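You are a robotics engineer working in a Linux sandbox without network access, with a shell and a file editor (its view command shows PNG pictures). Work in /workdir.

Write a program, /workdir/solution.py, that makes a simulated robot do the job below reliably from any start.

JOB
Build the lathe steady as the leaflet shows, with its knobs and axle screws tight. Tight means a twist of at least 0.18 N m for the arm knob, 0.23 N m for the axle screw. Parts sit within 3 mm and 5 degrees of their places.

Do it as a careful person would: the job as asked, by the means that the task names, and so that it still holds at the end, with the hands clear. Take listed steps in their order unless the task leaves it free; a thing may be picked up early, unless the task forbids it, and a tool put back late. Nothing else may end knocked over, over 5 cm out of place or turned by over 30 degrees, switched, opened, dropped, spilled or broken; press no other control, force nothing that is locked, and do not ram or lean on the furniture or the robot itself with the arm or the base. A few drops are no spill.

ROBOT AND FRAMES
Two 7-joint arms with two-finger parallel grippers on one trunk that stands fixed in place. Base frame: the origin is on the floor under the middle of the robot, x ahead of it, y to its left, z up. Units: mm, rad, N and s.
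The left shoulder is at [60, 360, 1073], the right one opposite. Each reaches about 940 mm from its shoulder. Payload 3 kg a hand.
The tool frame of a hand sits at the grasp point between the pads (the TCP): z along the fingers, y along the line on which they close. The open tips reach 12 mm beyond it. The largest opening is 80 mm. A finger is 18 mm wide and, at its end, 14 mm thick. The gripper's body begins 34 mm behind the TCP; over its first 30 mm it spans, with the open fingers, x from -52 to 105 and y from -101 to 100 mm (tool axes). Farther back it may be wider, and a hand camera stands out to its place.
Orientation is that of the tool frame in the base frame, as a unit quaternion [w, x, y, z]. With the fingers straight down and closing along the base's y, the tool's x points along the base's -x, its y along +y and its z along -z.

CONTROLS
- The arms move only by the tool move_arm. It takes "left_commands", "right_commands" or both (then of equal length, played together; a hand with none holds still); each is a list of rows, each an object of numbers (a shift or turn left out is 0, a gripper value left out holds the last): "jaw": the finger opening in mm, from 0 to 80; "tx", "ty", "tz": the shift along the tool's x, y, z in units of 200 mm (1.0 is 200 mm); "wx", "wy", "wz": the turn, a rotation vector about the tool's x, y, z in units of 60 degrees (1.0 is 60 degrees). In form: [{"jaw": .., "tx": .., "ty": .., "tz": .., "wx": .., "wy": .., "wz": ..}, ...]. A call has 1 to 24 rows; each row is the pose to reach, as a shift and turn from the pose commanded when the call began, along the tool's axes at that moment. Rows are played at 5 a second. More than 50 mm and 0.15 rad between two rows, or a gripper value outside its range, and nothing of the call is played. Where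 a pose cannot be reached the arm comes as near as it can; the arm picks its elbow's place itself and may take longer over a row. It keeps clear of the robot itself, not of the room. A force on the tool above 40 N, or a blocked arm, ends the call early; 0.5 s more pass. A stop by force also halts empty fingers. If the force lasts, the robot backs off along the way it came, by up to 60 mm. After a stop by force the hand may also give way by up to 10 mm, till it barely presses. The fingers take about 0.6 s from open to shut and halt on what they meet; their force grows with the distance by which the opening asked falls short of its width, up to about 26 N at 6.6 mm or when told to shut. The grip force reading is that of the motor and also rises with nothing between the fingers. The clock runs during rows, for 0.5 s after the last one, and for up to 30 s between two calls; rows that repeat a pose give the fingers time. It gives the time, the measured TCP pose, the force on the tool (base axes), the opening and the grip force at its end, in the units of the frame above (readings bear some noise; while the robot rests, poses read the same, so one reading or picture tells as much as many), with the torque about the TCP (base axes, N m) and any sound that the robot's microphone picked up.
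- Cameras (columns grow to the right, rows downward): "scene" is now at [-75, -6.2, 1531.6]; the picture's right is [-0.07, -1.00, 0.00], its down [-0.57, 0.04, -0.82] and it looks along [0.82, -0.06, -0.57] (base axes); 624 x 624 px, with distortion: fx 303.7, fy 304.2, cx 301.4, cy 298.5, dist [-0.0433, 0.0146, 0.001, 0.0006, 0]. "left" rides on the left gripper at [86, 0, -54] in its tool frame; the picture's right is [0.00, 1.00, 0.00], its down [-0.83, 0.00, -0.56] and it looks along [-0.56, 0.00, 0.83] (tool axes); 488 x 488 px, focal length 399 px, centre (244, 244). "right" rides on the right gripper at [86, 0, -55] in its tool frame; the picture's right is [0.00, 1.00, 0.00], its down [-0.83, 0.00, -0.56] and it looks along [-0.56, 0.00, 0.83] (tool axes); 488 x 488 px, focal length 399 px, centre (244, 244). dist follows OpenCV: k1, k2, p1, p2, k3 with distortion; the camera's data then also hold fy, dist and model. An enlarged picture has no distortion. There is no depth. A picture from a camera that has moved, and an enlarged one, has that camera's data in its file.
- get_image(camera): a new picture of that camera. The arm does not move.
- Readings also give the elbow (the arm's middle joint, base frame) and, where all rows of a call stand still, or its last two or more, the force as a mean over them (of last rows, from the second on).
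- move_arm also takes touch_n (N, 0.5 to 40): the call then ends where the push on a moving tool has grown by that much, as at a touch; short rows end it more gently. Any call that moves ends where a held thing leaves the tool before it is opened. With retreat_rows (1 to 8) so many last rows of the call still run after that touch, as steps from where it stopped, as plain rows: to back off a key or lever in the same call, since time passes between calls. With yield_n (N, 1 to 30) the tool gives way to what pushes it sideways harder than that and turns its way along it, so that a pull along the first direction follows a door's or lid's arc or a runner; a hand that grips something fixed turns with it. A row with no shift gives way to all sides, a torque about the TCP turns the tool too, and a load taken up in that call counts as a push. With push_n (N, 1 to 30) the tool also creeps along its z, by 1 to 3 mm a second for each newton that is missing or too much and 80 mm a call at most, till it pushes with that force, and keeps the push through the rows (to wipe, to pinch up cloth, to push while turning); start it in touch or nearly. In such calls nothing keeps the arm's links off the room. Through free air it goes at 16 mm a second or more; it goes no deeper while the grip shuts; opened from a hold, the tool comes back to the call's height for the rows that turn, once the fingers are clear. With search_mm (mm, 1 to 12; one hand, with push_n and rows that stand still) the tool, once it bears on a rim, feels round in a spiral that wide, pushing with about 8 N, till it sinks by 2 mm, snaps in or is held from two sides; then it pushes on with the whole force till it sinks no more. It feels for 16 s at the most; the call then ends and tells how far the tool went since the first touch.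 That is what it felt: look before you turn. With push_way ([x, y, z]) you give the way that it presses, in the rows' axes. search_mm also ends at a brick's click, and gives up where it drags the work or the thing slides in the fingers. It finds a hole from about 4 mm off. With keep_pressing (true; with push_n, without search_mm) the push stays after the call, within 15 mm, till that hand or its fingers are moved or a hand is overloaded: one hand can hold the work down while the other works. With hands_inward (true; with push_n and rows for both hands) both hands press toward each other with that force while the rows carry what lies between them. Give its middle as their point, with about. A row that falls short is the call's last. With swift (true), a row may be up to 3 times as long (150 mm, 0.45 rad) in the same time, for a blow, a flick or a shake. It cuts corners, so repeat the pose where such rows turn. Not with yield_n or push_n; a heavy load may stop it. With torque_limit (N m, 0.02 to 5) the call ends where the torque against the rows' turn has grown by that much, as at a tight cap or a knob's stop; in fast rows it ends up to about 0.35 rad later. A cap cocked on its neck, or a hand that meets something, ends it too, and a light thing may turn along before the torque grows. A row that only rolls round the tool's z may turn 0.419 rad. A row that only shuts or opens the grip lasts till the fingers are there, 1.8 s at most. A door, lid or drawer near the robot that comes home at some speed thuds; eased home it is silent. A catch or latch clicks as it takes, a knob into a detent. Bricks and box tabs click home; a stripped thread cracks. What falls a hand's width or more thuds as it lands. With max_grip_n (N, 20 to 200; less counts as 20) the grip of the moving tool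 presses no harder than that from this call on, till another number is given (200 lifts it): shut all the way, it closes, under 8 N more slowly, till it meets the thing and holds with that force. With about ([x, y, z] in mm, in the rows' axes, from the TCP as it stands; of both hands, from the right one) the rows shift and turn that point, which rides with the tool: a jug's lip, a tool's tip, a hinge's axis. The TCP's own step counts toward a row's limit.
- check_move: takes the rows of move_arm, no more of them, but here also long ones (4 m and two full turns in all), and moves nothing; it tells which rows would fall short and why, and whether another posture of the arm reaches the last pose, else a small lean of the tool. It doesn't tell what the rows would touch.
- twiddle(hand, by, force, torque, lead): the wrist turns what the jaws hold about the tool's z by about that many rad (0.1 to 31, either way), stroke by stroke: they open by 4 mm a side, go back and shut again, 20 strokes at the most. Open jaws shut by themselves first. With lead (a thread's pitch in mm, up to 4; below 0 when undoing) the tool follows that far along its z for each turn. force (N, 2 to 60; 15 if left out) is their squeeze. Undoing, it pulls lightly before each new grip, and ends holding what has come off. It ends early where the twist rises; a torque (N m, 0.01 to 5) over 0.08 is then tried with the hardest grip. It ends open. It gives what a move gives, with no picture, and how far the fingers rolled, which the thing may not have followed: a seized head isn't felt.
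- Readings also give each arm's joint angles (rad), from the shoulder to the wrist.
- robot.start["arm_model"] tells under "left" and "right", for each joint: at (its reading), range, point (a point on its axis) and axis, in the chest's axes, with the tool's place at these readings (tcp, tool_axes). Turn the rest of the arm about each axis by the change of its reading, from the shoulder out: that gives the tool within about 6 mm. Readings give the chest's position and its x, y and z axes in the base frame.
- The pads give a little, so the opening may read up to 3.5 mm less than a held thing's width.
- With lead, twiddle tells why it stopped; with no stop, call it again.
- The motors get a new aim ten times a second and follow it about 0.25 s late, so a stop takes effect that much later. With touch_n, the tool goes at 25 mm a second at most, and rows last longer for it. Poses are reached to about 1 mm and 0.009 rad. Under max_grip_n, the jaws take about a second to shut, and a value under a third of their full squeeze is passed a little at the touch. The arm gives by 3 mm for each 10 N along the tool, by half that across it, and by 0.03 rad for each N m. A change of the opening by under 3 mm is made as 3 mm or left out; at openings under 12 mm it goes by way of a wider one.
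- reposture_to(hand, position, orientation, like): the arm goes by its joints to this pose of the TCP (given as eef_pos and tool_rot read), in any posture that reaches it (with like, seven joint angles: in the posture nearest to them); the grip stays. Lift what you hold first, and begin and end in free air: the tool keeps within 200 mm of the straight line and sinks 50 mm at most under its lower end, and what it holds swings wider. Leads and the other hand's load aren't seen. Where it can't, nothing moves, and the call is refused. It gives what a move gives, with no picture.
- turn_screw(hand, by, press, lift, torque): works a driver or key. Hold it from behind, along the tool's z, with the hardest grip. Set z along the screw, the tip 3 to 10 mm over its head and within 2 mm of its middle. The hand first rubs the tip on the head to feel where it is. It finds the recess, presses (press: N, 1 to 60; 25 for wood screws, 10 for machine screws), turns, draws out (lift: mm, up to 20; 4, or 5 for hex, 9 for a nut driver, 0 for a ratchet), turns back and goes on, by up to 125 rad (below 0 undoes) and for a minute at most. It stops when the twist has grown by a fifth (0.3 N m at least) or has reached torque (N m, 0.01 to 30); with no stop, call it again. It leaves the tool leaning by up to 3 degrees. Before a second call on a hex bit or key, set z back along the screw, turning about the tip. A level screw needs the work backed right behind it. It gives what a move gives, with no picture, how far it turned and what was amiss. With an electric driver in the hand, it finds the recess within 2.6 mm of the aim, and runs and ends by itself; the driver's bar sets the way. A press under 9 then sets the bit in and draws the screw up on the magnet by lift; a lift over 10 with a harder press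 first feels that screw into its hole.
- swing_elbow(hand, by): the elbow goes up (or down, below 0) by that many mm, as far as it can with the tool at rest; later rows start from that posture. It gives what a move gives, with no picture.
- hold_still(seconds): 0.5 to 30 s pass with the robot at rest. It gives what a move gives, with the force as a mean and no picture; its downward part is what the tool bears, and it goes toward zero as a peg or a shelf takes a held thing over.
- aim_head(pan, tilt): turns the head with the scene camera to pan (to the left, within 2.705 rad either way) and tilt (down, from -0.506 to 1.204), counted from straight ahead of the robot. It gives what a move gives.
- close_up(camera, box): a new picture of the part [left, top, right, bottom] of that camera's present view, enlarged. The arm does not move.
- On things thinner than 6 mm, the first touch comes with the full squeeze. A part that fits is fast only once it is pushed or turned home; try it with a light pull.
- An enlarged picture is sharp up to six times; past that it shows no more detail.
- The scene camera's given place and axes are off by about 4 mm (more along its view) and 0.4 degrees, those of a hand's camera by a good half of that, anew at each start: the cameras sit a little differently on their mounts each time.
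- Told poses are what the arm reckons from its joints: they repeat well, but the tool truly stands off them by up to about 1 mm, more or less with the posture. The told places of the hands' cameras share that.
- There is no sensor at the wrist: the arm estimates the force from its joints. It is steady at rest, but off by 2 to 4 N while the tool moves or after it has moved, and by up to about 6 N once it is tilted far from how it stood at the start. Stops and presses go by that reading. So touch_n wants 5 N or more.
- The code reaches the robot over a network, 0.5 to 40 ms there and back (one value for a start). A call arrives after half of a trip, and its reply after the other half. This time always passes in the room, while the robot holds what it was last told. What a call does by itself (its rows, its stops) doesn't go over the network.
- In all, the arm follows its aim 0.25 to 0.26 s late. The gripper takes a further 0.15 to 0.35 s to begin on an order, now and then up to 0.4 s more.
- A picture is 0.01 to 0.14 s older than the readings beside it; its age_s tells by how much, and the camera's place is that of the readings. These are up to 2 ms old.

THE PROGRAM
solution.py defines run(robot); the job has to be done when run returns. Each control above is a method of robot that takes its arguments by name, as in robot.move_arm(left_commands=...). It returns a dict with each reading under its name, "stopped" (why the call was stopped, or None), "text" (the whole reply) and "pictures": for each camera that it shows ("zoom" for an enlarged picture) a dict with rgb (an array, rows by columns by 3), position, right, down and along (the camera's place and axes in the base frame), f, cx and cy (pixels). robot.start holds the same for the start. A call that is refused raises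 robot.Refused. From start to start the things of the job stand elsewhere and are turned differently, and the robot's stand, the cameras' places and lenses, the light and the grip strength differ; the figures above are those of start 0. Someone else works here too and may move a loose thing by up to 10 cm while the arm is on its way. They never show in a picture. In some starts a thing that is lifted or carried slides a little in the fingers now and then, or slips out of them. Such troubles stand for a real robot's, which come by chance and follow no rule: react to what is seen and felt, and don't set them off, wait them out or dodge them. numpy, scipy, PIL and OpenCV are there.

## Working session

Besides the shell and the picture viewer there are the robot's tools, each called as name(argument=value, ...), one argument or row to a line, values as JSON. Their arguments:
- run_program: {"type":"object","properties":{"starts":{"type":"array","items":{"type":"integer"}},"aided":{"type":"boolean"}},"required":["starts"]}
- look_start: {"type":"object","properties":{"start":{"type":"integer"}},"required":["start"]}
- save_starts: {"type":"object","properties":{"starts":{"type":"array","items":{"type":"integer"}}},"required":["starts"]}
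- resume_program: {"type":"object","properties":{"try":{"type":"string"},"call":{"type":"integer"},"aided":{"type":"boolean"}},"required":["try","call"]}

Start 0 reads:
t: 0.0
left_eef_pos: [585.7, 112.0, 1073.4]
left_tool_rot: [0.0, -0.002, 1.0, -0.001]
left_wrist_force: [0.0, 0.0, 0.0]
left_ft_torque: [0.0, 0.0, 0.0]
left_gripper_width: 79.9
left_grasp_force: 0.1
left_joint angles: [0.358, 0.099, 0.086, 1.939, -0.007, 1.103, 0.45]
left_elbow: [162.9, 314.0, 1378.9]
right_eef_pos: [526.5, -287.7, 994.6]
right_tool_rot: [0.0, 0.0, 1.0, 0.0]
right_wrist_force: [0.0, 0.0, 0.0]
right_ft_torque: [0.0, 0.0, 0.0]
right_gripper_width: 79.9
right_grasp_force: 0.0
right_joint angles: [0.075, -0.122, 0.079, 2.424, 0.012, 0.84, 0.145]
right_elbow: [101.8, -350.0, 1397.0]
chest position: [-0.1, 0.1, 1072.9]
chest axes: [[1.0, 0.0, 0.0], [0.0, 1.0, 0.0], [0.0, 0.0, 1.0]]
head pan, tilt: [-0.07, 0.606]
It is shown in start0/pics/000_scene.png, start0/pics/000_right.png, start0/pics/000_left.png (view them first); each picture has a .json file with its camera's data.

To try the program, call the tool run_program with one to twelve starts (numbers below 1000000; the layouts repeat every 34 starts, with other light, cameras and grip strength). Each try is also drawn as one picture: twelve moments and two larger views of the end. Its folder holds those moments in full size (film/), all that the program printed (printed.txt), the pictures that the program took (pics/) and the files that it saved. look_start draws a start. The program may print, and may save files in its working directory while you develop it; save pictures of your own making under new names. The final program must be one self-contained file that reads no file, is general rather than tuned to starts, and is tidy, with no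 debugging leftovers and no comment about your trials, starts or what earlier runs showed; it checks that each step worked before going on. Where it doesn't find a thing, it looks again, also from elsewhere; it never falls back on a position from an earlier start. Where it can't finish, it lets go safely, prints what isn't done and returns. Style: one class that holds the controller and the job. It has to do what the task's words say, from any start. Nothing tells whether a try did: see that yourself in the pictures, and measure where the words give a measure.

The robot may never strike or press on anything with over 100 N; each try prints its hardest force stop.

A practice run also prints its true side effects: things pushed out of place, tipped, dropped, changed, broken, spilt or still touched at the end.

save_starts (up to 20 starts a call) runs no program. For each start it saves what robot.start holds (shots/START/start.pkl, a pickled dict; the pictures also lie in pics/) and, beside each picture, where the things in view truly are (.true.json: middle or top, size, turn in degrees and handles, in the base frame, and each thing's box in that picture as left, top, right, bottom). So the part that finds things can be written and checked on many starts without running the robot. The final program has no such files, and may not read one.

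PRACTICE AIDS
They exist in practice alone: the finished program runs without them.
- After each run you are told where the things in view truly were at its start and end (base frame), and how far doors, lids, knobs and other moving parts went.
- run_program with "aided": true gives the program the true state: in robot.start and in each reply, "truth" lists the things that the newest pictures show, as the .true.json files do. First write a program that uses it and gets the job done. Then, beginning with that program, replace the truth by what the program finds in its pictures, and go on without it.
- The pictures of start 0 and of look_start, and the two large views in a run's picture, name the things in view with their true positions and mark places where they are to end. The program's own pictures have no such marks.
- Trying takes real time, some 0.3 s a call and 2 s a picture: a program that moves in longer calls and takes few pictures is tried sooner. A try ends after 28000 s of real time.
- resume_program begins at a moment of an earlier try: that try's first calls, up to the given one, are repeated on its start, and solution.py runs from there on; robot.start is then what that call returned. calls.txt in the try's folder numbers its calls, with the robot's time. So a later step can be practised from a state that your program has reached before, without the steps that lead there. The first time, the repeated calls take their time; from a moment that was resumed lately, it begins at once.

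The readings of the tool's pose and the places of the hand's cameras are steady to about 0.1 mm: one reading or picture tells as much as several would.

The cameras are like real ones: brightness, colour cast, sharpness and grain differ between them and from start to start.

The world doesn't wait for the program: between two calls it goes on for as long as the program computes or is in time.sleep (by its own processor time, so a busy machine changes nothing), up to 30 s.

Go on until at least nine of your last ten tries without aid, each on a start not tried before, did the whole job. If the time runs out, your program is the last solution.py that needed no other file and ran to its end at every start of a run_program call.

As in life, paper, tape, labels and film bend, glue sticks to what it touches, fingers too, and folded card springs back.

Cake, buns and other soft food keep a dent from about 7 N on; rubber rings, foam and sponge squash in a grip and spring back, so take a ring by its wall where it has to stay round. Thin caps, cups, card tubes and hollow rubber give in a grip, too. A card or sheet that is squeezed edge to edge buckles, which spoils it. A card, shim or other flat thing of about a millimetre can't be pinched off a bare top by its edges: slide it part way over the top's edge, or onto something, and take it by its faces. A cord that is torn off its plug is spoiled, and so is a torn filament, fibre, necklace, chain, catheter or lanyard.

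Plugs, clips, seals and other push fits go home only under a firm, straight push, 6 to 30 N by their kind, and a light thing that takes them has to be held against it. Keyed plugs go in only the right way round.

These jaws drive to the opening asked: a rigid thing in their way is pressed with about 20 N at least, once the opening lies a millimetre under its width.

```bash
cd /workdir; ls -laR . | head -50; cat start0/pics/*.json; nproc; free -g; python3 -c "import cv2, scipy, numpy, sys; print(cv2.__version__, scipy.__version__, numpy.__version__, sys.version)"
```

```text
.:
total 16
drwxr-xr-x  4 agent agent 4096 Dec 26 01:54 .
drwxr-xr-x 22 root  root  4096 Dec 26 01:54 ..
drwxr-xr-x  2 agent agent 4096 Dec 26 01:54 pics
drwxr-xr-x  3 agent agent 4096 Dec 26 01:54 start0

./pics:
total 8
drwxr-xr-x 2 agent agent 4096 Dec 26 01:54 .
drwxr-xr-x 4 agent agent 4096 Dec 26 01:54 ..

./start0:
total 12
drwxr-xr-x 3 agent agent 4096 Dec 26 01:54 .
drwxr-xr-x 4 agent agent 4096 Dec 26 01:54 ..
drwxr-xr-x 2 agent agent 4096 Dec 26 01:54 pics

./start0/pics:
total 1200
drwxr-xr-x 2 agent agent   4096 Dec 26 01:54 .
drwxr-xr-x 3 agent agent   4096 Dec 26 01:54 ..
-rw-r--r-- 1 agent agent    195 Jan  1  1970 000_left.json
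-rw-r--r-- 1 agent agent 388364 Jan  1  1970 000_left.png
-rw-r--r-- 1 agent agent    195 Jan  1  1970 000_right.json
-rw-r--r-- 1 agent agent 286462 Jan  1  1970 000_right.png
-rw-r--r-- 1 agent agent    272 Jan  1  1970 000_scene.json
-rw-r--r-- 1 agent agent 530012 Jan  1  1970 000_scene.png
{"position": [499.9, 111.3, 1128.4], "right": [-0.0049, 1.0, -0.0039], "down": [0.8274, 0.0062, 0.5616], "along": [0.5616, -0.0004, -0.8275], "f": 398.6, "cx": 244.0, "cy": 244.0, "age_s": 0.038}{"position": [439.4, -287.2, 1049.6], "right": [-0.001, 1.0, -0.0025], "down": [0.8276, 0.0022, 0.5614], "along": [0.5614, -0.0015, -0.8276], "f": 398.6, "cx": 244.0, "cy": 244.0, "age_s": 0.023}{"position": [-75.0, -6.2, 1531.6], "right": [-0.0693, -0.9976, 0.0], "down": [-0.5683, 0.0395, -0.8219], "along": [0.8199, -0.057, -0.5697], "f": 303.7, "cx": 301.4, "cy": 298.5, "fy": 304.2, "dist": [-0.0433, 0.0146, 0.001, 0.0006, 0], "model": "radial", "age_s": 0.032}2
               total        used        free      shared  buff/cache   available
Mem:               3           0           3           0           0           3
Swap:              0           0           0
4.12.0 1.16.1 2.3.5 3.13.15 (main, Aug  5 2026, 12:25:43) [GCC 15.3.0]
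```

View /workdir/start0/pics/000_scene.png

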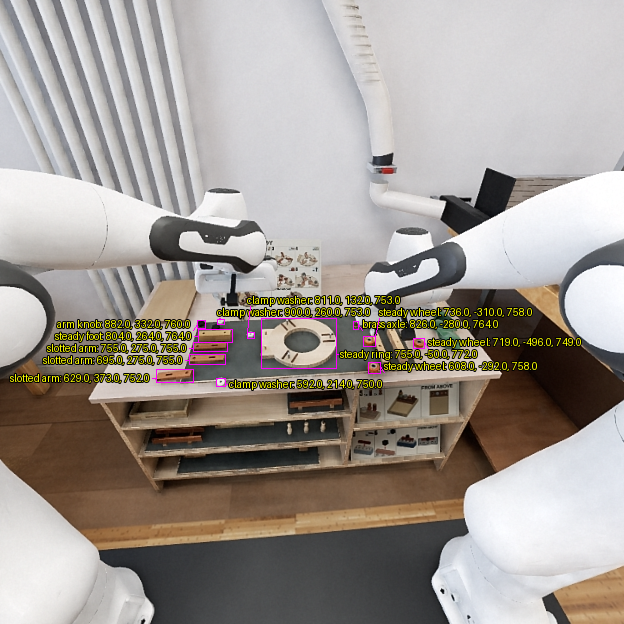

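View /workdir/start0/pics/000_right.png

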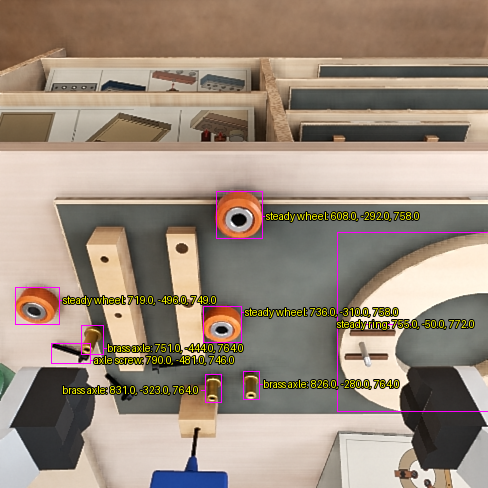

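View /workdir/start0/pics/000_left.png

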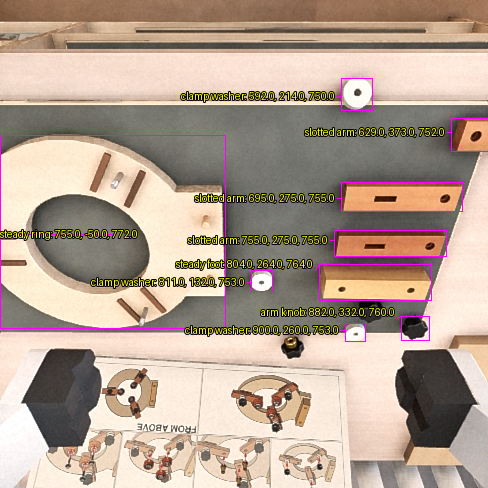

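save_starts(
  starts=[0,1,2,3,4,5,6,7,8,9,10,11,12,13,14,15,16,17,18,19],
)

```text
shots/0: start.pkl, pics/000_scene.true.json, pics/000_right.true.json, pics/000_left.true.json
shots/1: start.pkl, pics/000_scene.true.json, pics/000_right.true.json, pics/000_left.true.json
shots/2: start.pkl, pics/000_scene.true.json, pics/000_right.true.json, pics/000_left.true.json
shots/3: start.pkl, pics/000_scene.true.json, pics/000_right.true.json, pics/000_left.true.json
shots/4: start.pkl, pics/000_scene.true.json, pics/000_right.true.json, pics/000_left.true.json
shots/5: start.pkl, pics/000_scene.true.json, pics/000_right.true.json, pics/000_left.true.json
shots/6: start.pkl, pics/000_scene.true.json, pics/000_right.true.json, pics/000_left.true.json
shots/7: start.pkl, pics/000_scene.true.json, pics/000_right.true.json, pics/000_left.true.json
shots/8: start.pkl, pics/000_scene.true.json, pics/000_right.true.json, pics/000_left.true.json
shots/9: start.pkl, pics/000_scene.true.json, pics/000_right.true.json, pics/000_left.true.json
shots/10: start.pkl, pics/000_scene.true.json, pics/000_right.true.json, pics/000_left.true.json
shots/11: start.pkl, pics/000_scene.true.json, pics/000_right.true.json, pics/000_left.true.json
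shots/12: start.pkl, pics/000_scene.true.json, pics/000_right.true.json, pics/000_left.true.json
shots/13: start.pkl, pics/000_scene.true.json, pics/000_right.true.json, pics/000_left.true.json
shots/14: start.pkl, pics/000_scene.true.json, pics/000_right.true.json, pics/000_left.true.json
shots/15: start.pkl, pics/000_scene.true.json, pics/000_right.true.json, pics/000_left.true.json
shots/16: start.pkl, pics/000_scene.true.json, pics/000_right.true.json, pics/000_left.true.json
shots/17: start.pkl, pics/000_scene.true.json, pics/000_right.true.json, pics/000_left.true.json
shots/18: start.pkl, pics/000_scene.true.json, pics/000_right.true.json, pics/000_left.true.json
shots/19: start.pkl, pics/000_scene.true.json, pics/000_right.true.json, pics/000_left.true.json
```

look_start(
  start=1,
)

```text
t: 0.0
left_eef_pos: [536.9, 101.1, 1049.4]
left_tool_rot: [0.0, 0.0, 1.0, 0.0]
left_wrist_force: [0.0, 0.0, 0.0]
left_ft_torque: [0.0, 0.0, 0.0]
left_gripper_width: 80.0
left_grasp_force: 0.1
left_joint angles: [0.379, 0.007, 0.119, 2.119, -0.002, 1.016, 0.497]
left_elbow: [134.8, 320.1, 1387.9]
right_eef_pos: [395.0, -329.7, 1093.5]
right_tool_rot: [0.001, 0.0, 1.0, 0.0]
right_wrist_force: [0.0, 0.0, 0.0]
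right_ft_torque: [0.0, 0.0, 0.0]
right_gripper_width: 80.0
right_grasp_force: 0.0
right_joint angles: [0.01, -0.695, 0.072, 2.651, 0.049, 1.185, 0.047]
right_elbow: [-79.0, -356.0, 1367.8]
chest position: [0.1, 0.1, 1072.9]
chest axes: [[1.0, 0.0, 0.0], [0.0, 1.0, 0.0], [0.0, 0.0, 1.0]]
head pan, tilt: [-0.016, 0.792]
pictures: runs/002_start1/pics/000_scene.png, runs/002_start1/pics/000_right.png, runs/002_start1/pics/000_left.png
```

```bash
cd /workdir; ls -R runs shots/0 | head -40; cat shots/0/pics/000_scene.true.json; echo; python3 -c "
import pickle
s=pickle.load(open('shots/0/start.pkl','rb'))
for k,v in s.items():
    if k=='pictures':
        for c,p in v.items(): print(c,{a:(b if a!='rgb' else b.shape) for a,b in p.items()})
    else: print(k,repr(v))
"
```

```text
runs:
002_start1

runs/002_start1:
pics

runs/002_start1/pics:
000_left.json
000_left.png
000_right.json
000_right.png
000_scene.json
000_scene.png

shots/0:
pics
start.pkl

shots/0/pics:
000_left.json
000_left.png
000_left.true.json
000_right.json
000_right.png
000_right.true.json
000_scene.json
000_scene.png
000_scene.true.json
{"time_s": 0.0, "things": [{"name": "steady ring", "centre": [755.0, -50.0, 772.0], "size": [275.0, 246.0, 46.0], "yaw": -90.0, "tilt": 0, "foot_top_z": [749.0, 795.0], "box": [261, 318, 336, 368]}, {"name": "steady foot", "centre": [804.0, 264.0, 764.0], "size": [120.0, 28.0, 30.0], "yaw": 89.0, "tilt": 0, "foot_top_z": [749.0, 779.0], "box": [198, 329, 232, 342]}, {"name": "slotted arm", "centre": [629.0, 373.0, 752.0], "size": [118.0, 28.0, 12.0], "yaw": 88.0, "tilt": 6, "foot_top_z": [740.0, 765.0], "box": [156, 369, 193, 382]}, {"name": "clamp washer", "centre": [592.0, 214.0, 750.0], "size": [26.0, 25.0, 9.0], "yaw": 93.0, "tilt": 30, "foot_top_z": [739.0, 760.0], "box":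 [216, 378, 225, 386]}, {"name": "brass axle", "centre": [751.0, -444.0, 764.0], "size": [18.0, 17.0, 30.0], "yaw": -178.0, "tilt": 0, "foot_top_z": [749.0, 779.0]}, {"name": "steady wheel", "centre": [608.0, -292.0, 758.0], "size": [38.0, 38.0, 18.0], "yaw": 27.0, "tilt": 0, "foot_top_z": [749.0, 767.0], "box": [368, 362, 380, 373]}, {"name": "slotted arm", "centre": [695.0, 275.0, 755.0], "size": [118.0, 28.0, 12.0], "yaw": -90.0, "tilt": 0, "foot_top_z": [749.0, 761.0], "box": [189, 354, 225, 364]}, {"name": "clamp washer", "centre": [900.0, 260.0, 753.0], "size": [26.0, 25.0, 9.0], "yaw": -52.0, "tilt": 0, "foot_top_z": [749.0, 758.0], "box": [217, 319, 224, 324]}, {"name": "brass axle", "centre": [831.0, -323.0, 764.0], "size": [18.0, 17.0, 30.0], "yaw": 82.0, "tilt": 0, "foot_top_z": [749.0, 779.0]}, {"name": "steady wheel", "centre": [719.0, -496.0, 749.0], "size": [38.0, 38.0, 18.0], "yaw": 165.0, "tilt": 0, "foot_top_z": [740.0, 758.0], "box": [413, 338, 424, 348]}, {"name": "slotted arm", "centre": [755.0, 275.0, 755.0], "size": [118.0, 28.0, 12.0], "yaw": -90.0, "tilt": 0, "foot_top_z": [749.0, 761.0], "box": [193, 342, 227, 351]}, {"name": "clamp washer", "centre": [811.0, 132.0, 753.0], "size": [26.0, 25.0, 9.0], "yaw": -50.0, "tilt": 0, "foot_top_z": [749.0, 758.0], "box": [247, 332, 254, 338]}, {"name": "brass axle", "centre": [826.0, -280.0, 764.0], "size": [18.0, 17.0, 30.0], "yaw": -69.0, "tilt": 0, "foot_top_z": [749.0, 779.0], "box": [353, 321, 358, 329]}, {"name": "steady wheel", "centre": [736.0, -310.0, 758.0], "size": [38.0, 38.0, 18.0], "yaw": -134.0, "tilt": 0, "foot_top_z": [749.0, 767.0], "box": [363, 336, 375, 346]}, {"name": "arm knob", "centre": [882.0, 332.0, 760.0], "size": [32.0, 28.0, 22.0], "yaw": -11.0, "tilt": 0, "foot_top_z": [749.0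, 771.0], "box": [197, 320, 205, 328]}, {"name": "axle screw", "centre": [790.0, -481.0, 746.0], "size": [18.0, 18.0, 42.0], "yaw": 155.0, "tilt": 80, "foot_top_z": [730.0, 762.0]}]}
stopped None
text 't: 0.0\nleft_eef_pos: [585.7, 112.0, 1073.4]\nleft_tool_rot: [0.0, -0.002, 1.0, -0.001]\nleft_wrist_force: [0.0, 0.0, 0.0]\nleft_ft_torque: [0.0, 0.0, 0.0]\nleft_gripper_width: 79.9\nleft_grasp_force: 0.1\nleft_joint angles: [0.358, 0.099, 0.086, 1.939, -0.007, 1.103, 0.45]\nleft_elbow: [162.9, 314.0, 1378.9]\nright_eef_pos: [526.5, -287.7, 994.6]\nright_tool_rot: [0.0, 0.0, 1.0, 0.0]\nright_wrist_force: [0.0, 0.0, 0.0]\nright_ft_torque: [0.0, 0.0, 0.0]\nright_gripper_width: 79.9\nright_grasp_force: 0.0\nright_joint angles: [0.075, -0.122, 0.079, 2.424, 0.012, 0.84, 0.145]\nright_elbow: [101.8, -350.0, 1397.0]\nchest position: [-0.1, 0.1, 1072.9]\nchest axes: [[1.0, 0.0, 0.0], [0.0, 1.0, 0.0], [0.0, 0.0, 1.0]]\nhead pan, tilt: [-0.07, 0.606]'
t 0.0
left_eef_pos [585.7, 112.0, 1073.4]
left_tool_rot [0.0, -0.002, 1.0, -0.001]
left_wrist_force [0.0, 0.0, 0.0]
left_ft_torque [0.0, 0.0, 0.0]
left_gripper_width 79.9
left_grasp_force 0.1
left_joint angles [0.358, 0.099, 0.086, 1.939, -0.007, 1.103, 0.45]
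left_elbow [162.9, 314.0, 1378.9]
right_eef_pos [526.5, -287.7, 994.6]
right_tool_rot [0.0, 0.0, 1.0, 0.0]
right_wrist_force [0.0, 0.0, 0.0]
right_ft_torque [0.0, 0.0, 0.0]
right_gripper_width 79.9
right_grasp_force 0.0
right_joint angles [0.075, -0.122, 0.079, 2.424, 0.012, 0.84, 0.145]
right_elbow [101.8, -350.0, 1397.0]
chest position [-0.1, 0.1, 1072.9]
chest axes [[1.0, 0.0, 0.0], [0.0, 1.0, 0.0], [0.0, 0.0, 1.0]]
head pan, tilt [-0.07, 0.606]
scene {'position': array([ -75. ,   -6.2, 1531.6]), 'right': array([-0.0693, -0.9976,  0.    ]), 'down': array([-0.5683,  0.0395, -0.8219]), 'along': array([ 0.8199, -0.057 , -0.5697]), 'f': 303.7, 'cx': 301.4, 'cy': 298.5, 'fy': 304.2, 'dist': array([-0.0433,  0.0146,  0.001 ,  0.0006,  0.    ]), 'model': 'radial', 'age_s': 0.032, 'rgb': (624, 624, 3)}
right {'position': array([ 439.4, -287.2, 1049.6]), 'right': array([-0.001 ,  1.    , -0.0025]), 'down': array([0.8276, 0.0022, 0.5614]), 'along': array([ 0.5614, -0.0015, -0.8276]), 'f': 398.6, 'cx': 244.0, 'cy': 244.0, 'age_s': 0.023, 'rgb': (488, 488, 3)}
left {'position': array([ 499.9,  111.3, 1128.4]), 'right': array([-0.0049,  1.    , -0.0039]), 'down': array([0.8274, 0.0062, 0.5616]), 'along': array([ 5.616e-01, -4.000e-04, -8.275e-01]), 'f': 398.6, 'cx': 244.0, 'cy': 244.0, 'age_s': 0.038, 'rgb': (488, 488, 3)}
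arm_model {'left': {'at': [0.35762, 0.09879, 0.08535, 1.93906, -0.00768, 1.10322, 0.44995], 'range': [[-2.86234, 2.86234], [-1.72788, 1.72788], [-2.86234, 2.86234], [0.10472, 3.03687], [-2.86234, 2.86234], [-0.57596, 3.12414], [-3.64774, 2.07694]], 'point': [[60.0, 360.0, 0.0], [60.0, 360.0, 0.0], [89.2, 349.1, 314.5], [163.3, 313.9, 306.4], [506.4, 150.4, 207.3], [506.4, 150.4, 207.3], [585.8, 112.2, 100.4]], 'axis': [[0.0, 0.0, -1.0], [0.3501, 0.9367, 0.0], [-0.0923, 0.0345, -0.9951], [0.4283, 0.9036, -0.0084], [-0.8054, 0.3859, 0.4499], [0.4314, 0.9022, -0.0015], [-0.0001, 0.0018, 1.0]], 'slides': [False, False, False, False, False, False, False], 'tcp': [585.8, 112.0, 0.4], 'tool_axes': [[-1.0, -0.004, -0.0001], [-0.004, 1.0, -0.0018], [0.0001, -0.0018, -1.0]]}, 'right': {'at': [0.07575, -0.1227, 0.07802, 2.42496, 0.01257, 0.83933, 0.14504], 'range': [[-2.86234, 2.86234], [-1.72788, 1.72788], [-2.86234, 2.86234], [0.10472, 3.03687], [-2.86234, 2.86234], [-0.57596, 3.12414], [-3.64774, 2.07694]], 'point': [[60.0, -360.0, 0.0], [60.0, -360.0, 0.0], [21.4, -362.9, 313.6], [102.3, -350.3, 323.7], [439.5, -300.2, 128.5], [439.5, -300.2, 128.5], [526.5, -287.5, 21.5]], 'axis': [[0.0, 0.0, 1.0], [-0.0757, 0.9971, 0.0], [-0.122, -0.0093, 0.9925], [-0.1526, 0.9882, -0.0095], [0.7363, 0.1073, -0.6682], [-0.1443, 0.9895, -0.0002], [-0.0002, -0.0002, -1.0]], 'slides': [False, False, False, False, False, False, False], 'tcp': [526.5, -287.5, -78.5], 'tool_axes': [[-1.0, 0.0001, 0.0002], [0.0001, 1.0, -0.0002], [-0.0002, -0.0002, -1.0]]}}
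```

View /workdir/runs/002_start1/pics/000_scene.png

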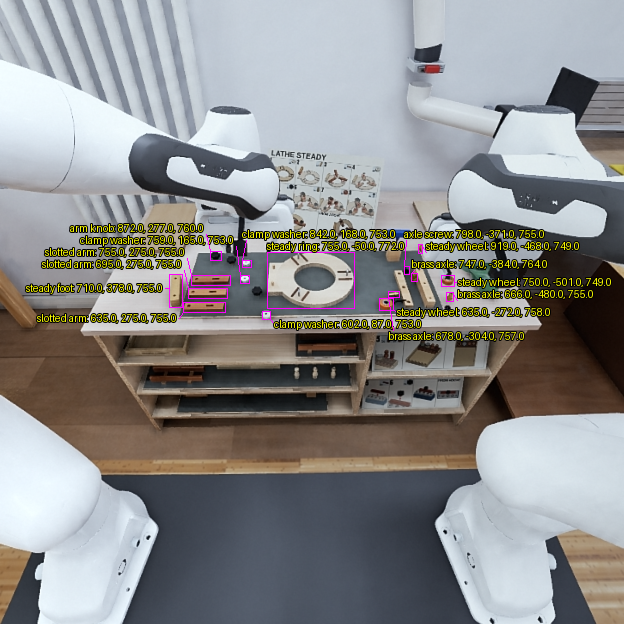

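```bash
cd /workdir; python3 -c "
import json,glob
for i in range(20):
    seen={}
    for c in ['scene','left','right']:
        for t in json.load(open(f'shots/{i}/pics/000_{c}.true.json'))['things']:
            seen[(t['name'],tuple(t['centre']))]=t
    print('---',i)
    for k in sorted(seen):
        t=seen[k]; print('  ',t['name'],t['centre'],'yaw',t['yaw'],'tilt',t['tilt'],t['foot_top_z'], {a:b for a,b in t.items() if a not in ('name','centre','yaw','tilt','foot_top_z','box','size')} or '')
" > all_truth.txt; head -150 all_truth.txt
cat > lib0.py <<'E'
E
cat > solution.py <<'E'
import numpy as np, json
from scipy.spatial.transform import Rotation as Rot
def R_of(q): return Rot.from_quat([q[1],q[2],q[3],q[0]]).as_matrix()
def run(robot):
    s=robot.start
    print(json.dumps(s.get('truth')))
    print(dir(robot))
    r=robot.reposture_to(hand='left',position=[450,480,1100],orientation=[0,0,1,0]); print(r['text'])
    r=robot.reposture_to(hand='right',position=[450,-550,1100],orientation=[0,0,1,0]); print(r['text'])
    r=robot.aim_head(pan=0,tilt=0.65); print(r['text'])
    r=robot.get_image(camera='scene'); p=r['pictures']['scene']; print(r['text'])
    def proj(P):
        d=np.array(P)-p['position']; z=d@p['along']
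        return p['cx']+p['f']*(d@p['right'])/z, p['cy']+p['f']*(d@p['down'])/z
    for P,h in [([1050,-50,880],70),([1050,30,920],40),([1050,-130,920],40),([1050,30,820],40),([1050,-130,820],40),([755,-50,750],55),([755,270,750],55),([755,-380,750],55),([755,-50,750],180)]:
        u,v=proj(P)
        r=robot.close_up(camera='scene',box=[int(u-h),int(v-h),int(u+h),int(v+h)]); print(r['text'], r['pictures']['zoom']['rgb'].shape)
    print(json.dumps(r.get('truth')))
E
```

```text
--- 0
   arm knob [882.0, 332.0, 760.0] yaw -11.0 tilt 0 [749.0, 771.0] 
   axle screw [790.0, -481.0, 746.0] yaw 155.0 tilt 80 [730.0, 762.0] 
   brass axle [751.0, -444.0, 764.0] yaw -178.0 tilt 0 [749.0, 779.0] 
   brass axle [826.0, -280.0, 764.0] yaw -69.0 tilt 0 [749.0, 779.0] 
   brass axle [831.0, -323.0, 764.0] yaw 82.0 tilt 0 [749.0, 779.0] 
   clamp washer [592.0, 214.0, 750.0] yaw 93.0 tilt 30 [739.0, 760.0] 
   clamp washer [811.0, 132.0, 753.0] yaw -50.0 tilt 0 [749.0, 758.0] 
   clamp washer [900.0, 260.0, 753.0] yaw -52.0 tilt 0 [749.0, 758.0] 
   slotted arm [629.0, 373.0, 752.0] yaw 88.0 tilt 6 [740.0, 765.0] 
   slotted arm [695.0, 275.0, 755.0] yaw -90.0 tilt 0 [749.0, 761.0] 
   slotted arm [755.0, 275.0, 755.0] yaw -90.0 tilt 0 [749.0, 761.0] 
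   steady foot [804.0, 264.0, 764.0] yaw 89.0 tilt 0 [749.0, 779.0] 
   steady ring [755.0, -50.0, 772.0] yaw -90.0 tilt 0 [749.0, 795.0] 
   steady wheel [608.0, -292.0, 758.0] yaw 27.0 tilt 0 [749.0, 767.0] 
   steady wheel [719.0, -496.0, 749.0] yaw 165.0 tilt 0 [740.0, 758.0] 
   steady wheel [736.0, -310.0, 758.0] yaw -134.0 tilt 0 [749.0, 767.0] 
--- 1
   arm knob [872.0, 277.0, 760.0] yaw -20.0 tilt 0 [749.0, 771.0] 
   axle screw [798.0, -371.0, 755.0] yaw -63.0 tilt 79 [740.0, 770.0] 
   brass axle [666.0, -480.0, 755.0] yaw -147.0 tilt 0 [740.0, 770.0] 
   brass axle [678.0, -304.0, 757.0] yaw 0.0 tilt 99 [746.0, 767.0] 
   brass axle [747.0, -384.0, 764.0] yaw 92.0 tilt 0 [749.0, 779.0] 
   clamp washer [602.0, 87.0, 753.0] yaw 57.0 tilt 0 [749.0, 758.0] 
   clamp washer [759.0, 165.0, 753.0] yaw 8.0 tilt 0 [749.0, 758.0] 
   clamp washer [842.0, 168.0, 753.0] yaw 168.0 tilt 0 [749.0, 758.0] 
   slotted arm [635.0, 275.0, 755.0] yaw -90.0 tilt 0 [749.0, 761.0] 
   slotted arm [695.0, 275.0, 755.0] yaw -90.0 tilt 0 [749.0, 761.0] 
   slotted arm [755.0, 275.0, 755.0] yaw -90.0 tilt 0 [749.0, 761.0] 
   steady foot [710.0, 378.0, 755.0] yaw 11.0 tilt 0 [740.0, 770.0] 
   steady ring [755.0, -50.0, 772.0] yaw -90.0 tilt 0 [749.0, 795.0] 
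   steady wheel [635.0, -272.0, 758.0] yaw -90.0 tilt 0 [749.0, 767.0] 
   steady wheel [750.0, -501.0, 749.0] yaw -83.0 tilt 0 [740.0, 758.0] 
   steady wheel [919.0, -468.0, 749.0] yaw 79.0 tilt 0 [740.0, 758.0] 
--- 2
   arm knob [808.0, 174.0, 760.0] yaw 146.0 tilt 0 [749.0, 771.0] 
   axle screw [640.0, -384.0, 755.0] yaw -70.0 tilt 79 [740.0, 770.0] 
   brass axle [607.0, -479.0, 755.0] yaw 169.0 tilt 0 [740.0, 770.0] 
   brass axle [688.0, -439.0, 764.0] yaw -110.0 tilt 0 [749.0, 779.0] 
   brass axle [818.0, -340.0, 764.0] yaw -8.0 tilt 0 [749.0, 779.0] 
   clamp washer [708.0, 155.0, 753.0] yaw -73.0 tilt 0 [749.0, 758.0] 
   clamp washer [789.0, 118.0, 753.0] yaw 170.0 tilt 0 [749.0, 758.0] 
   clamp washer [907.0, 283.0, 753.0] yaw -116.0 tilt 0 [749.0, 758.0] 
   slotted arm [633.0, 260.0, 755.0] yaw -84.0 tilt 0 [749.0, 761.0] 
   slotted arm [666.0, 378.0, 746.0] yaw -171.0 tilt 0 [740.0, 752.0] 
   slotted arm [755.0, 275.0, 755.0] yaw -90.0 tilt 0 [749.0, 761.0] 
   steady foot [821.0, 335.0, 764.0] yaw 110.0 tilt 0 [749.0, 779.0] 
   steady ring [755.0, -50.0, 772.0] yaw -90.0 tilt 0 [749.0, 795.0] 
   steady wheel [614.0, -279.0, 758.0] yaw -40.0 tilt 0 [749.0, 767.0] 
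   steady wheel [788.0, -463.0, 754.0] yaw -162.0 tilt 20 [737.0, 771.0] 
   steady wheel [811.0, -275.0, 758.0] yaw -75.0 tilt 0 [749.0, 767.0] 
--- 3
   arm knob [862.0, 313.0, 760.0] yaw 35.0 tilt 0 [749.0, 771.0] 
   axle screw [613.0, -504.0, 746.0] yaw -142.0 tilt 79 [731.0, 761.0] 
   brass axle [673.0, -479.0, 748.0] yaw 0.0 tilt 99 [737.0, 758.0] 
   brass axle [803.0, -320.0, 764.0] yaw -52.0 tilt 0 [749.0, 779.0] 
   brass axle [824.0, -372.0, 764.0] yaw 75.0 tilt 0 [749.0, 779.0] 
   clamp washer [606.0, 152.0, 753.0] yaw -148.0 tilt 0 [749.0, 758.0] 
   clamp washer [732.0, 125.0, 753.0] yaw -53.0 tilt 0 [749.0, 758.0] 
   clamp washer [881.0, 117.0, 753.0] yaw 55.0 tilt 0 [749.0, 758.0] 
   slotted arm [613.0, 333.0, 755.0] yaw 103.0 tilt 0 [749.0, 761.0] 
   slotted arm [695.0, 275.0, 755.0] yaw -90.0 tilt 0 [749.0, 761.0] 
   slotted arm [755.0, 275.0, 755.0] yaw -90.0 tilt 0 [749.0, 761.0] 
   steady foot [815.0, 275.0, 764.0] yaw -90.0 tilt 0 [749.0, 779.0] 
   steady ring [755.0, -50.0, 772.0] yaw -90.0 tilt 0 [749.0, 795.0] 
   steady wheel [591.0, -293.0, 755.0] yaw 111.0 tilt 23 [737.0, 773.0] 
   steady wheel [705.0, -272.0, 758.0] yaw -90.0 tilt 0 [749.0, 767.0] 
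   steady wheel [819.0, -498.0, 749.0] yaw -30.0 tilt 0 [740.0, 758.0] 
--- 4
   arm knob [846.0, 286.0, 751.0] yaw -4.0 tilt 0 [740.0, 762.0] 
   axle screw [767.0, -568.0, 746.0] yaw -75.0 tilt 79 [731.0, 761.0] 
   brass axle [611.0, -573.0, 755.0] yaw -61.0 tilt 0 [740.0, 770.0] 
   brass axle [682.0, -573.0, 748.0] yaw -163.0 tilt 99 [733.0, 762.0] 
   brass axle [717.0, -584.0, 755.0] yaw -79.0 tilt 0 [740.0, 770.0] 
   clamp washer [590.0, 40.0, 749.0] yaw 178.0 tilt 26 [740.0, 759.0] 
   clamp washer [592.0, -27.0, 750.0] yaw -86.0 tilt 29 [739.0, 760.0] 
   clamp washer [771.0, 29.0, 753.0] yaw -157.0 tilt 0 [749.0, 758.0] 
   slotted arm [646.0, 104.0, 755.0] yaw 84.0 tilt 0 [749.0, 761.0] 
   slotted arm [724.0, 296.0, 746.0] yaw -158.0 tilt 0 [740.0, 752.0] 
   slotted arm [746.0, 145.0, 755.0] yaw 86.0 tilt 0 [749.0, 761.0] 
   steady foot [815.0, 175.0, 764.0] yaw -90.0 tilt 0 [749.0, 779.0] 
   steady ring [755.0, -150.0, 772.0] yaw -90.0 tilt 0 [749.0, 795.0] 
   steady wheel [649.0, -473.0, 758.0] yaw -163.0 tilt 0 [749.0, 767.0] 
   steady wheel [723.0, -383.0, 758.0] yaw -81.0 tilt 0 [749.0, 767.0] 
   steady wheel [817.0, -420.0, 758.0] yaw 0.0 tilt 0 [749.0, 767.0] 
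--- 5
   arm knob [775.0, 240.0, 760.0] yaw 167.0 tilt 0 [749.0, 771.0] 
   axle screw [837.0, -270.0, 755.0] yaw 15.0 tilt 79 [740.0, 770.0] 
   brass axle [608.0, -465.0, 755.0] yaw 117.0 tilt 0 [740.0, 770.0] 
   brass axle [745.0, -314.0, 764.0] yaw 27.0 tilt 0 [749.0, 779.0] 
   brass axle [831.0, -397.0, 764.0] yaw 134.0 tilt 0 [749.0, 779.0] 
   clamp washer [594.0, 104.0, 744.0] yaw 13.0 tilt 0 [740.0, 749.0] 
   clamp washer [712.0, 113.0, 753.0] yaw 44.0 tilt 0 [749.0, 758.0] 
   clamp washer [789.0, 134.0, 753.0] yaw -53.0 tilt 0 [749.0, 758.0] 
   slotted arm [651.0, 229.0, 755.0] yaw -97.0 tilt 0 [749.0, 761.0] 
   slotted arm [689.0, 390.0, 746.0] yaw 180.0 tilt 0 [740.0, 752.0] 
   slotted arm [702.0, 270.0, 755.0] yaw -90.0 tilt 0 [749.0, 761.0] 
   steady foot [822.0, 270.0, 764.0] yaw -90.0 tilt 0 [749.0, 779.0] 
   steady ring [762.0, -55.0, 772.0] yaw -90.0 tilt 0 [749.0, 795.0] 
   steady wheel [599.0, -410.0, 755.0] yaw -109.0 tilt 26 [736.0, 774.0] 
   steady wheel [641.0, -277.0, 758.0] yaw -90.0 tilt 0 [749.0, 767.0] 
   steady wheel [786.0, -462.0, 756.0] yaw 21.0 tilt 27 [736.0, 775.0] 
--- 6
   arm knob [751.0, 282.0, 760.0] yaw -94.0 tilt 0 [749.0, 771.0] 
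   axle screw [584.0, -381.0, 746.0] yaw 178.0 tilt 80 [731.0, 761.0] 
   brass axle [609.0, -314.0, 764.0] yaw 1.0 tilt 0 [749.0, 779.0] 
   brass axle [635.0, -479.0, 748.0] yaw -179.0 tilt 99 [737.0, 758.0] 
   brass axle [803.0, -358.0, 764.0] yaw 99.0 tilt 0 [749.0, 779.0] 
   clamp washer [703.0, 120.0, 753.0] yaw -113.0 tilt 0 [749.0, 758.0] 
   clamp washer [768.0, 163.0, 753.0] yaw -155.0 tilt 0 [749.0, 758.0] 
   clamp washer [827.0, 123.0, 753.0] yaw 133.0 tilt 0 [749.0, 758.0] 
   slotted arm [635.0, 275.0, 755.0] yaw -90.0 tilt 0 [749.0, 761.0] 
   slotted arm [646.0, 397.0, 746.0] yaw 178.0 tilt 0 [740.0, 752.0] 
   slotted arm [691.0, 258.0, 755.0] yaw 94.0 tilt 0 [749.0, 761.0] 
   steady foot [808.0, 296.0, 764.0] yaw 96.0 tilt 0 [749.0, 779.0] 
   steady ring [755.0, -50.0, 772.0] yaw -90.0 tilt 0 [749.0, 795.0] 
   steady wheel [635.0, -272.0, 758.0] yaw -90.0 tilt 0 [749.0, 767.0] 
   steady wheel [714.0, -292.0, 758.0] yaw -118.0 tilt 0 [749.0, 767.0] 
   steady wheel [852.0, -443.0, 758.0] yaw 21.0 tilt 0 [749.0, 767.0] 
--- 7
   arm knob [748.0, 340.0, 760.0] yaw 100.0 tilt 0 [749.0, 771.0] 
   axle screw [817.0, -466.0, 746.0] yaw -62.0 tilt 79 [731.0, 761.0] 
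   brass axle [593.0, -491.0, 755.0] yaw -64.0 tilt 0 [740.0, 770.0] 
   brass axle [601.0, -313.0, 764.0] yaw -170.0 tilt 0 [749.0, 779.0] 
   brass axle [740.0, -363.0, 764.0] yaw -46.0 tilt 0 [749.0, 779.0] 
   clamp washer [592.0, 107.0, 750.0] yaw -35.0 tilt 29 [737.0, 762.0] 
   clamp washer [694.0, 117.0, 753.0] yaw 86.0 tilt 0 [749.0, 758.0] 
   clamp washer [905.0, 338.0, 753.0] yaw -60.0 tilt 0 [749.0, 758.0] 
   slotted arm [621.0, 195.0, 755.0] yaw -117.0 tilt 0 [749.0, 761.0] 
   slotted arm [652.0, 334.0, 755.0] yaw 41.0 tilt 0 [749.0, 761.0] 
   slotted arm [798.0, 394.0, 746.0] yaw -178.0 tilt 0 [740.0, 752.0] 
   steady foot [815.0, 275.0, 764.0] yaw -90.0 tilt 0 [749.0, 779.0] 
   steady ring [755.0, -50.0, 772.0] yaw -90.0 tilt 0 [749.0, 795.0] 
   steady wheel [602.0, -387.0, 758.0] yaw 3.0 tilt 0 [749.0, 767.0] 
   steady wheel [743.0, -497.0, 749.0] yaw 15.0 tilt 0 [740.0, 758.0] 
   steady wheel [811.0, -317.0, 758.0] yaw -147.0 tilt 0 [749.0, 767.0] 
--- 8
   arm knob [841.0, 237.0, 760.0] yaw 34.0 tilt 0 [749.0, 771.0] 
   axle screw [683.0, -450.0, 751.0] yaw -53.0 tilt 101 [737.0, 766.0] 
   brass axle [596.0, -325.0, 753.0] yaw 92.0 tilt 46 [737.0, 770.0] 
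   brass axle [607.0, -418.0, 764.0] yaw -49.0 tilt 0 [749.0, 779.0] 
   brass axle [807.0, -419.0, 764.0] yaw -2.0 tilt 0 [749.0, 779.0] 
   clamp washer [591.0, -52.0, 750.0] yaw -108.0 tilt 26 [738.0, 761.0] 
   clamp washer [668.0, 167.0, 753.0] yaw 79.0 tilt 0 [749.0, 758.0] 
   clamp washer [871.0, 139.0, 753.0] yaw -143.0 tilt 0 [749.0, 758.0] 
   slotted arm [643.0, 343.0, 755.0] yaw 81.0 tilt 0 [749.0, 761.0] 
   slotted arm [659.0, 232.0, 755.0] yaw -163.0 tilt 0 [749.0, 761.0] 
   slotted arm [755.0, 275.0, 755.0] yaw -90.0 tilt 0 [749.0, 761.0] 
   steady foot [800.0, 391.0, 755.0] yaw 7.0 tilt 0 [740.0, 770.0] 
   steady ring [755.0, -50.0, 772.0] yaw -90.0 tilt 0 [749.0, 795.0] 
```

run_program(
  starts=[0],
  aided=true,
)

```text
start 0: the program ran to its end; ended at 5 s after 13 calls; force stops 0; side effects: none; picture: runs/003_start0/film.png
truly, at the start (base frame, mm): steady ring middle [755.0, -50.0, 772.0], turned -90.0 degrees; steady foot middle [804.0, 264.0, 764.0], turned 89.0 degrees; slotted arm middle [629.0, 373.0, 752.0], turned 88.0 degrees; clamp washer middle [592.0, 214.0, 750.0], turned 93.0 degrees; brass axle middle [751.0, -444.0, 764.0], turned -178.0 degrees; steady wheel middle [608.0, -292.0, 758.0], turned 27.0 degrees; slotted arm middle [695.0, 275.0, 755.0], turned -90.0 degrees; clamp washer middle [900.0, 260.0, 753.0], turned -52.0 degrees; brass axle middle [831.0, -323.0, 764.0], turned 82.0 degrees; steady wheel middle [719.0, -496.0, 749.0], turned 165.0 degrees; slotted arm middle [755.0, 275.0, 755.0], turned -90.0 degrees; clamp washer middle [811.0, 132.0, 753.0], turned -50.0 degrees; brass axle middle [826.0, -280.0, 764.0], turned -69.0 degrees; steady wheel middle [736.0, -310.0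, 758.0], turned -134.0 degrees; arm knob middle [882.0, 332.0, 760.0], turned -11.0 degrees; axle screw middle [790.0, -481.0, 746.0], turned 155.0 degrees
truly, at the end (base frame, mm): steady ring middle [755.0, -50.0, 772.0], turned -90.0 degrees; steady foot middle [804.0, 264.0, 764.0], turned 89.0 degrees; slotted arm middle [629.0, 373.0, 752.0], turned 88.0 degrees; clamp washer middle [592.0, 214.0, 750.0], turned 93.0 degrees; brass axle middle [751.0, -444.0, 764.0], turned -178.0 degrees; steady wheel middle [608.0, -292.0, 758.0], turned 27.0 degrees; slotted arm middle [695.0, 275.0, 755.0], turned -90.0 degrees; clamp washer middle [900.0, 260.0, 753.0], turned -52.0 degrees; brass axle middle [831.0, -323.0, 764.0], turned 82.0 degrees; steady wheel middle [719.0, -496.0, 749.0], turned 165.0 degrees; slotted arm middle [755.0, 275.0, 755.0], turned -90.0 degrees; clamp washer middle [811.0, 132.0, 753.0], turned -50.0 degrees; brass axle middle [826.0, -280.0, 764.0], turned -69.0 degrees; steady wheel middle [736.0, -310.0, 758.0], turned -134.0 degrees; arm knob middle [882.0, 332.0, 760.0], turned -11.0 degrees; axle screw middle [790.0, -481.0, 746.0], turned 155.0 degrees
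times; it has an f, cx and cy of its own (624, 624, 3)
5.60 times; it has an f, cx and cy of its own (624, 624, 3)
5.58 times; it has an f, cx and cy of its own (624, 624, 3)
1.69 times; it has an f, cx and cy of its own (624, 624, 3)
[{"name": "steady ring", "centre": [755.0, -50.0, 772.0], "size": [275.0, 246.0, 46.0], "yaw": -90.0, "tilt": 0, "foot_top_z": [749.0, 795.0]}, {"name": "steady foot", "centre": [804.0, 264.0, 764.0], "size": [120.0, 28.0, 30.0], "yaw": 89.0, "tilt": 0, "foot_top_z": [749.0, 779.0]}, {"name": "slotted arm", "centre": [629.0, 373.0, 752.0], "size": [118.0, 28.0, 12.0], "yaw": 88.0, "tilt": 6, "foot_top_z": [740.0, 765.0]}, {"name": "clamp washer", "centre": [592.0, 214.0, 750.0], "size": [26.0, 25.0, 9.0], "yaw": 93.0, "tilt": 30, "foot_top_z": [739.0, 760.0]}, {"name": "brass axle", "centre": [751.0, -444.0, 764.0], "size": [18.0, 17.0, 30.0], "yaw": -178.0, "tilt": 0, "foot_top_z": [749.0, 779.0]}, {"name": "steady wheel", "centre": [608.0, -292.0, 758.0], "size": [38.0, 38.0, 18.0], "yaw": 27.0, "tilt": 0, "foot_top_z": [749.0, 767.0]}, {"name": "slotted arm", "centre": [695.0, 275.0, 755.0], "size": [118.0, 28.0, 12.0], "yaw": -90.0, "tilt": 0, "foot_top_z": [749.0, 761.0]}, {"name": "clamp washer", "centre": [900.0, 260.0, 753.0], "size": [26.0, 25.0, 9.0], "yaw": -52.0, "tilt": 0, "foot_top_z": [749.0, 758.0]}, {"name": "brass axle", "centre": [831.0, -323.0, 764.0], "size": [18.0, 17.0, 30.0], "yaw": 82.0, "tilt": 0, "foot_top_z": [749.0, 779.0]}, {"name": "steady wheel", "centre": [719.0, -496.0, 749.0], "size": [38.0, 38.0, 18.0], "yaw": 165.0, "tilt": 0, "foot_top_z": [740.0, 758.0]}, {"name": "slotted arm", "centre": [755.0, 275.0, 755.0], "size": [118.0, 28.0, 12.0], "yaw": -90.0, "tilt": 0, "foot_top_z": [749.0, 761.0]}, {"name":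 "clamp washer", "centre": [811.0, 132.0, 753.0], "size": [26.0, 25.0, 9.0], "yaw": -50.0, "tilt": 0, "foot_top_z": [749.0, 758.0]}, {"name": "brass axle", "centre": [826.0, -280.0, 764.0], "size": [18.0, 17.0, 30.0], "yaw": -69.0, "tilt": 0, "foot_top_z": [749.0, 779.0]}, {"name": "steady wheel", "centre": [736.0, -310.0, 758.0], "size": [38.0, 38.0, 18.0], "yaw": -134.0, "tilt": 0, "foot_top_z": [749.0, 767.0]}, {"name": "arm knob", "centre": [882.0, 332.0, 760.0], "size": [32.0, 28.0, 22.0], "yaw": -11.0, "tilt": 0, "foot_top_z": [749.0, 771.0]}, {"name": "axle screw", "centre": [790.0, -481.0, 746.0], "size": [18.0, 18.0, 42.0], "yaw": 155.0, "tilt": 80, "foot_top_z": [730.0, 762.0]}]
```

```bash
cd /workdir; ls runs/003_start0 runs/003_start0/*/; cat runs/003_start0/calls.txt; head -c 5000 runs/003_start0/printed.txt | tail -c 2500
```

```text
runs/003_start0:
calls.txt
film
film.png
pics
printed.txt
solution.py

runs/003_start0/film/:
00_0s.png
01_0s.png
02_0s.png
03_5s.png
04_5s.png
05_5s.png
06_5s.png
07_5s.png
08_5s.png
09_5s.png
10_5s.png
11_5s.png

runs/003_start0/pics/:
000_left.json
000_left.png
000_right.json
000_right.png
000_scene.json
000_scene.png
004_scene.json
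004_scene.png
005_zoom.json
005_zoom.png
006_zoom.json
006_zoom.png
007_zoom.json
007_zoom.png
008_zoom.json
008_zoom.png
009_zoom.json
009_zoom.png
010_zoom.json
010_zoom.png
011_zoom.json
011_zoom.png
012_zoom.json
012_zoom.png
013_zoom.json
013_zoom.png
1 2.4 s reposture_to
2 3.8 s reposture_to
3 4.9 s aim_head
4 4.9 s get_image
5 4.9 s close_up
6 4.9 s close_up
7 4.9 s close_up
8 4.9 s close_up
9 4.9 s close_up
10 5.0 s close_up
11 5.0 s close_up
12 5.0 s close_up
13 5.0 s close_up
_le__', '__lt__', '__module__', '__ne__', '__new__', '__reduce__', '__reduce_ex__', '__repr__', '__setattr__', '__sizeof__', '__static_attributes__', '__str__', '__subclasshook__', '__weakref__', '_answer', '_n', 'start']
t: 2.4
left_eef_pos: [449.6, 479.4, 1100.3]
left_tool_rot: [0.0, 0.001, 1.0, 0.0]
left_wrist_force: [-0.3, 0.3, 0.2]
left_ft_torque: [-0.16, -0.02, 0.03]
left_gripper_width: 79.9
left_grasp_force: 0.0
left_joint angles: [0.115, -0.487, -0.372, 2.45, -0.187, 1.154, -0.141]
left_elbow: [-16.0, 399.0, 1388.0]
right_eef_pos: [526.4, -287.9, 994.6]
right_tool_rot: [0.0, 0.0, 1.0, 0.0]
right_wrist_force: [0.9, 0.8, -0.1]
right_ft_torque: [-0.02, -0.02, 0.18]
right_gripper_width: 79.9
right_grasp_force: 0.1
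right_joint angles: [0.075, -0.124, 0.079, 2.426, 0.012, 0.84, 0.145]
right_elbow: [101.8, -350.0, 1397.0]
chest position: [-0.1, 0.1, 1072.9]
chest axes: [[1.0, 0.0, 0.0], [0.0, 1.0, 0.0], [0.0, 0.0, 1.0]]
head pan, tilt: [-0.07, 0.606]
t: 3.8
left_eef_pos: [449.8, 478.6, 1100.4]
left_tool_rot: [0.0, 0.002, 1.0, 0.0]
left_wrist_force: [0.1, -1.0, -0.6]
left_ft_torque: [-0.07, 0.11, 0.05]
left_gripper_width: 79.9
left_grasp_force: 0.1
left_joint angles: [0.117, -0.487, -0.37, 2.452, -0.185, 1.154, -0.141]
left_elbow: [-16.0, 399.0, 1388.0]
right_eef_pos: [449.0, -550.3, 1099.9]
right_tool_rot: [0.003, -0.002, 1.0, 0.001]
right_wrist_force: [-0.9, 1.2, -0.3]
right_ft_torque: [-0.18, -0.01, 0.22]
right_gripper_width: 79.9
right_grasp_force: 0.0
right_joint angles: [-0.066, -0.398, -0.354, 2.386, -0.145, 1.131, -0.337]
right_elbow: [6.8, -385.0, 1393.9]
chest position: [-0.2, -0.1, 1072.9]
chest axes: [[1.0, -0.0003, 0.0], [0.0003, 1.0, 0.0001], [0.0, -0.0001, 1.0]]
head pan, tilt: [-0.07, 0.606]
t: 4.9
left_eef_pos: [449.6, 479.3, 1100.2]
left_tool_rot: [0.0, 0.001, 1.0, 0.0]
left_wrist_force: [-0.3, 0.0, -0.4]
left_ft_torque: [-0.21, 0.07, 0.05]
left_gripper_width: 79.9
left_grasp_force: 0.1
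left_joint angles: [0.115, -0.487, -0.37, 2.452, -0.187, 1.154, -0.141]
left_elbow: [-16.0, 399.0, 1388.0]
right_eef_pos: [450.2, -549.9, 1100.4]
right_tool_rot: [0.001, -0.002, 1.0, -0.001]
right_wrist_force: [-0.6, 0.9, 0.3]
right_ft_torque: [-0.08, -0.11, 0.16]
right_gripper_width: 79.9
right_grasp_force: 0.1
right_joint angles: [-0.066, -0.393, -0.351, 2.381, -0.147, 1.134, -0.335]
right_elbow: [8.9, -385.0, 1394.9]
chest position: [-0.1, 0.1, 1072.9]
chest axes: [[1.0, 0.0, 0.0], [0.0, 1.0, 0.0], [0.0, 0.0, 1.0]]
head pan, tilt: [0.002, 0.651]
taken
4
```

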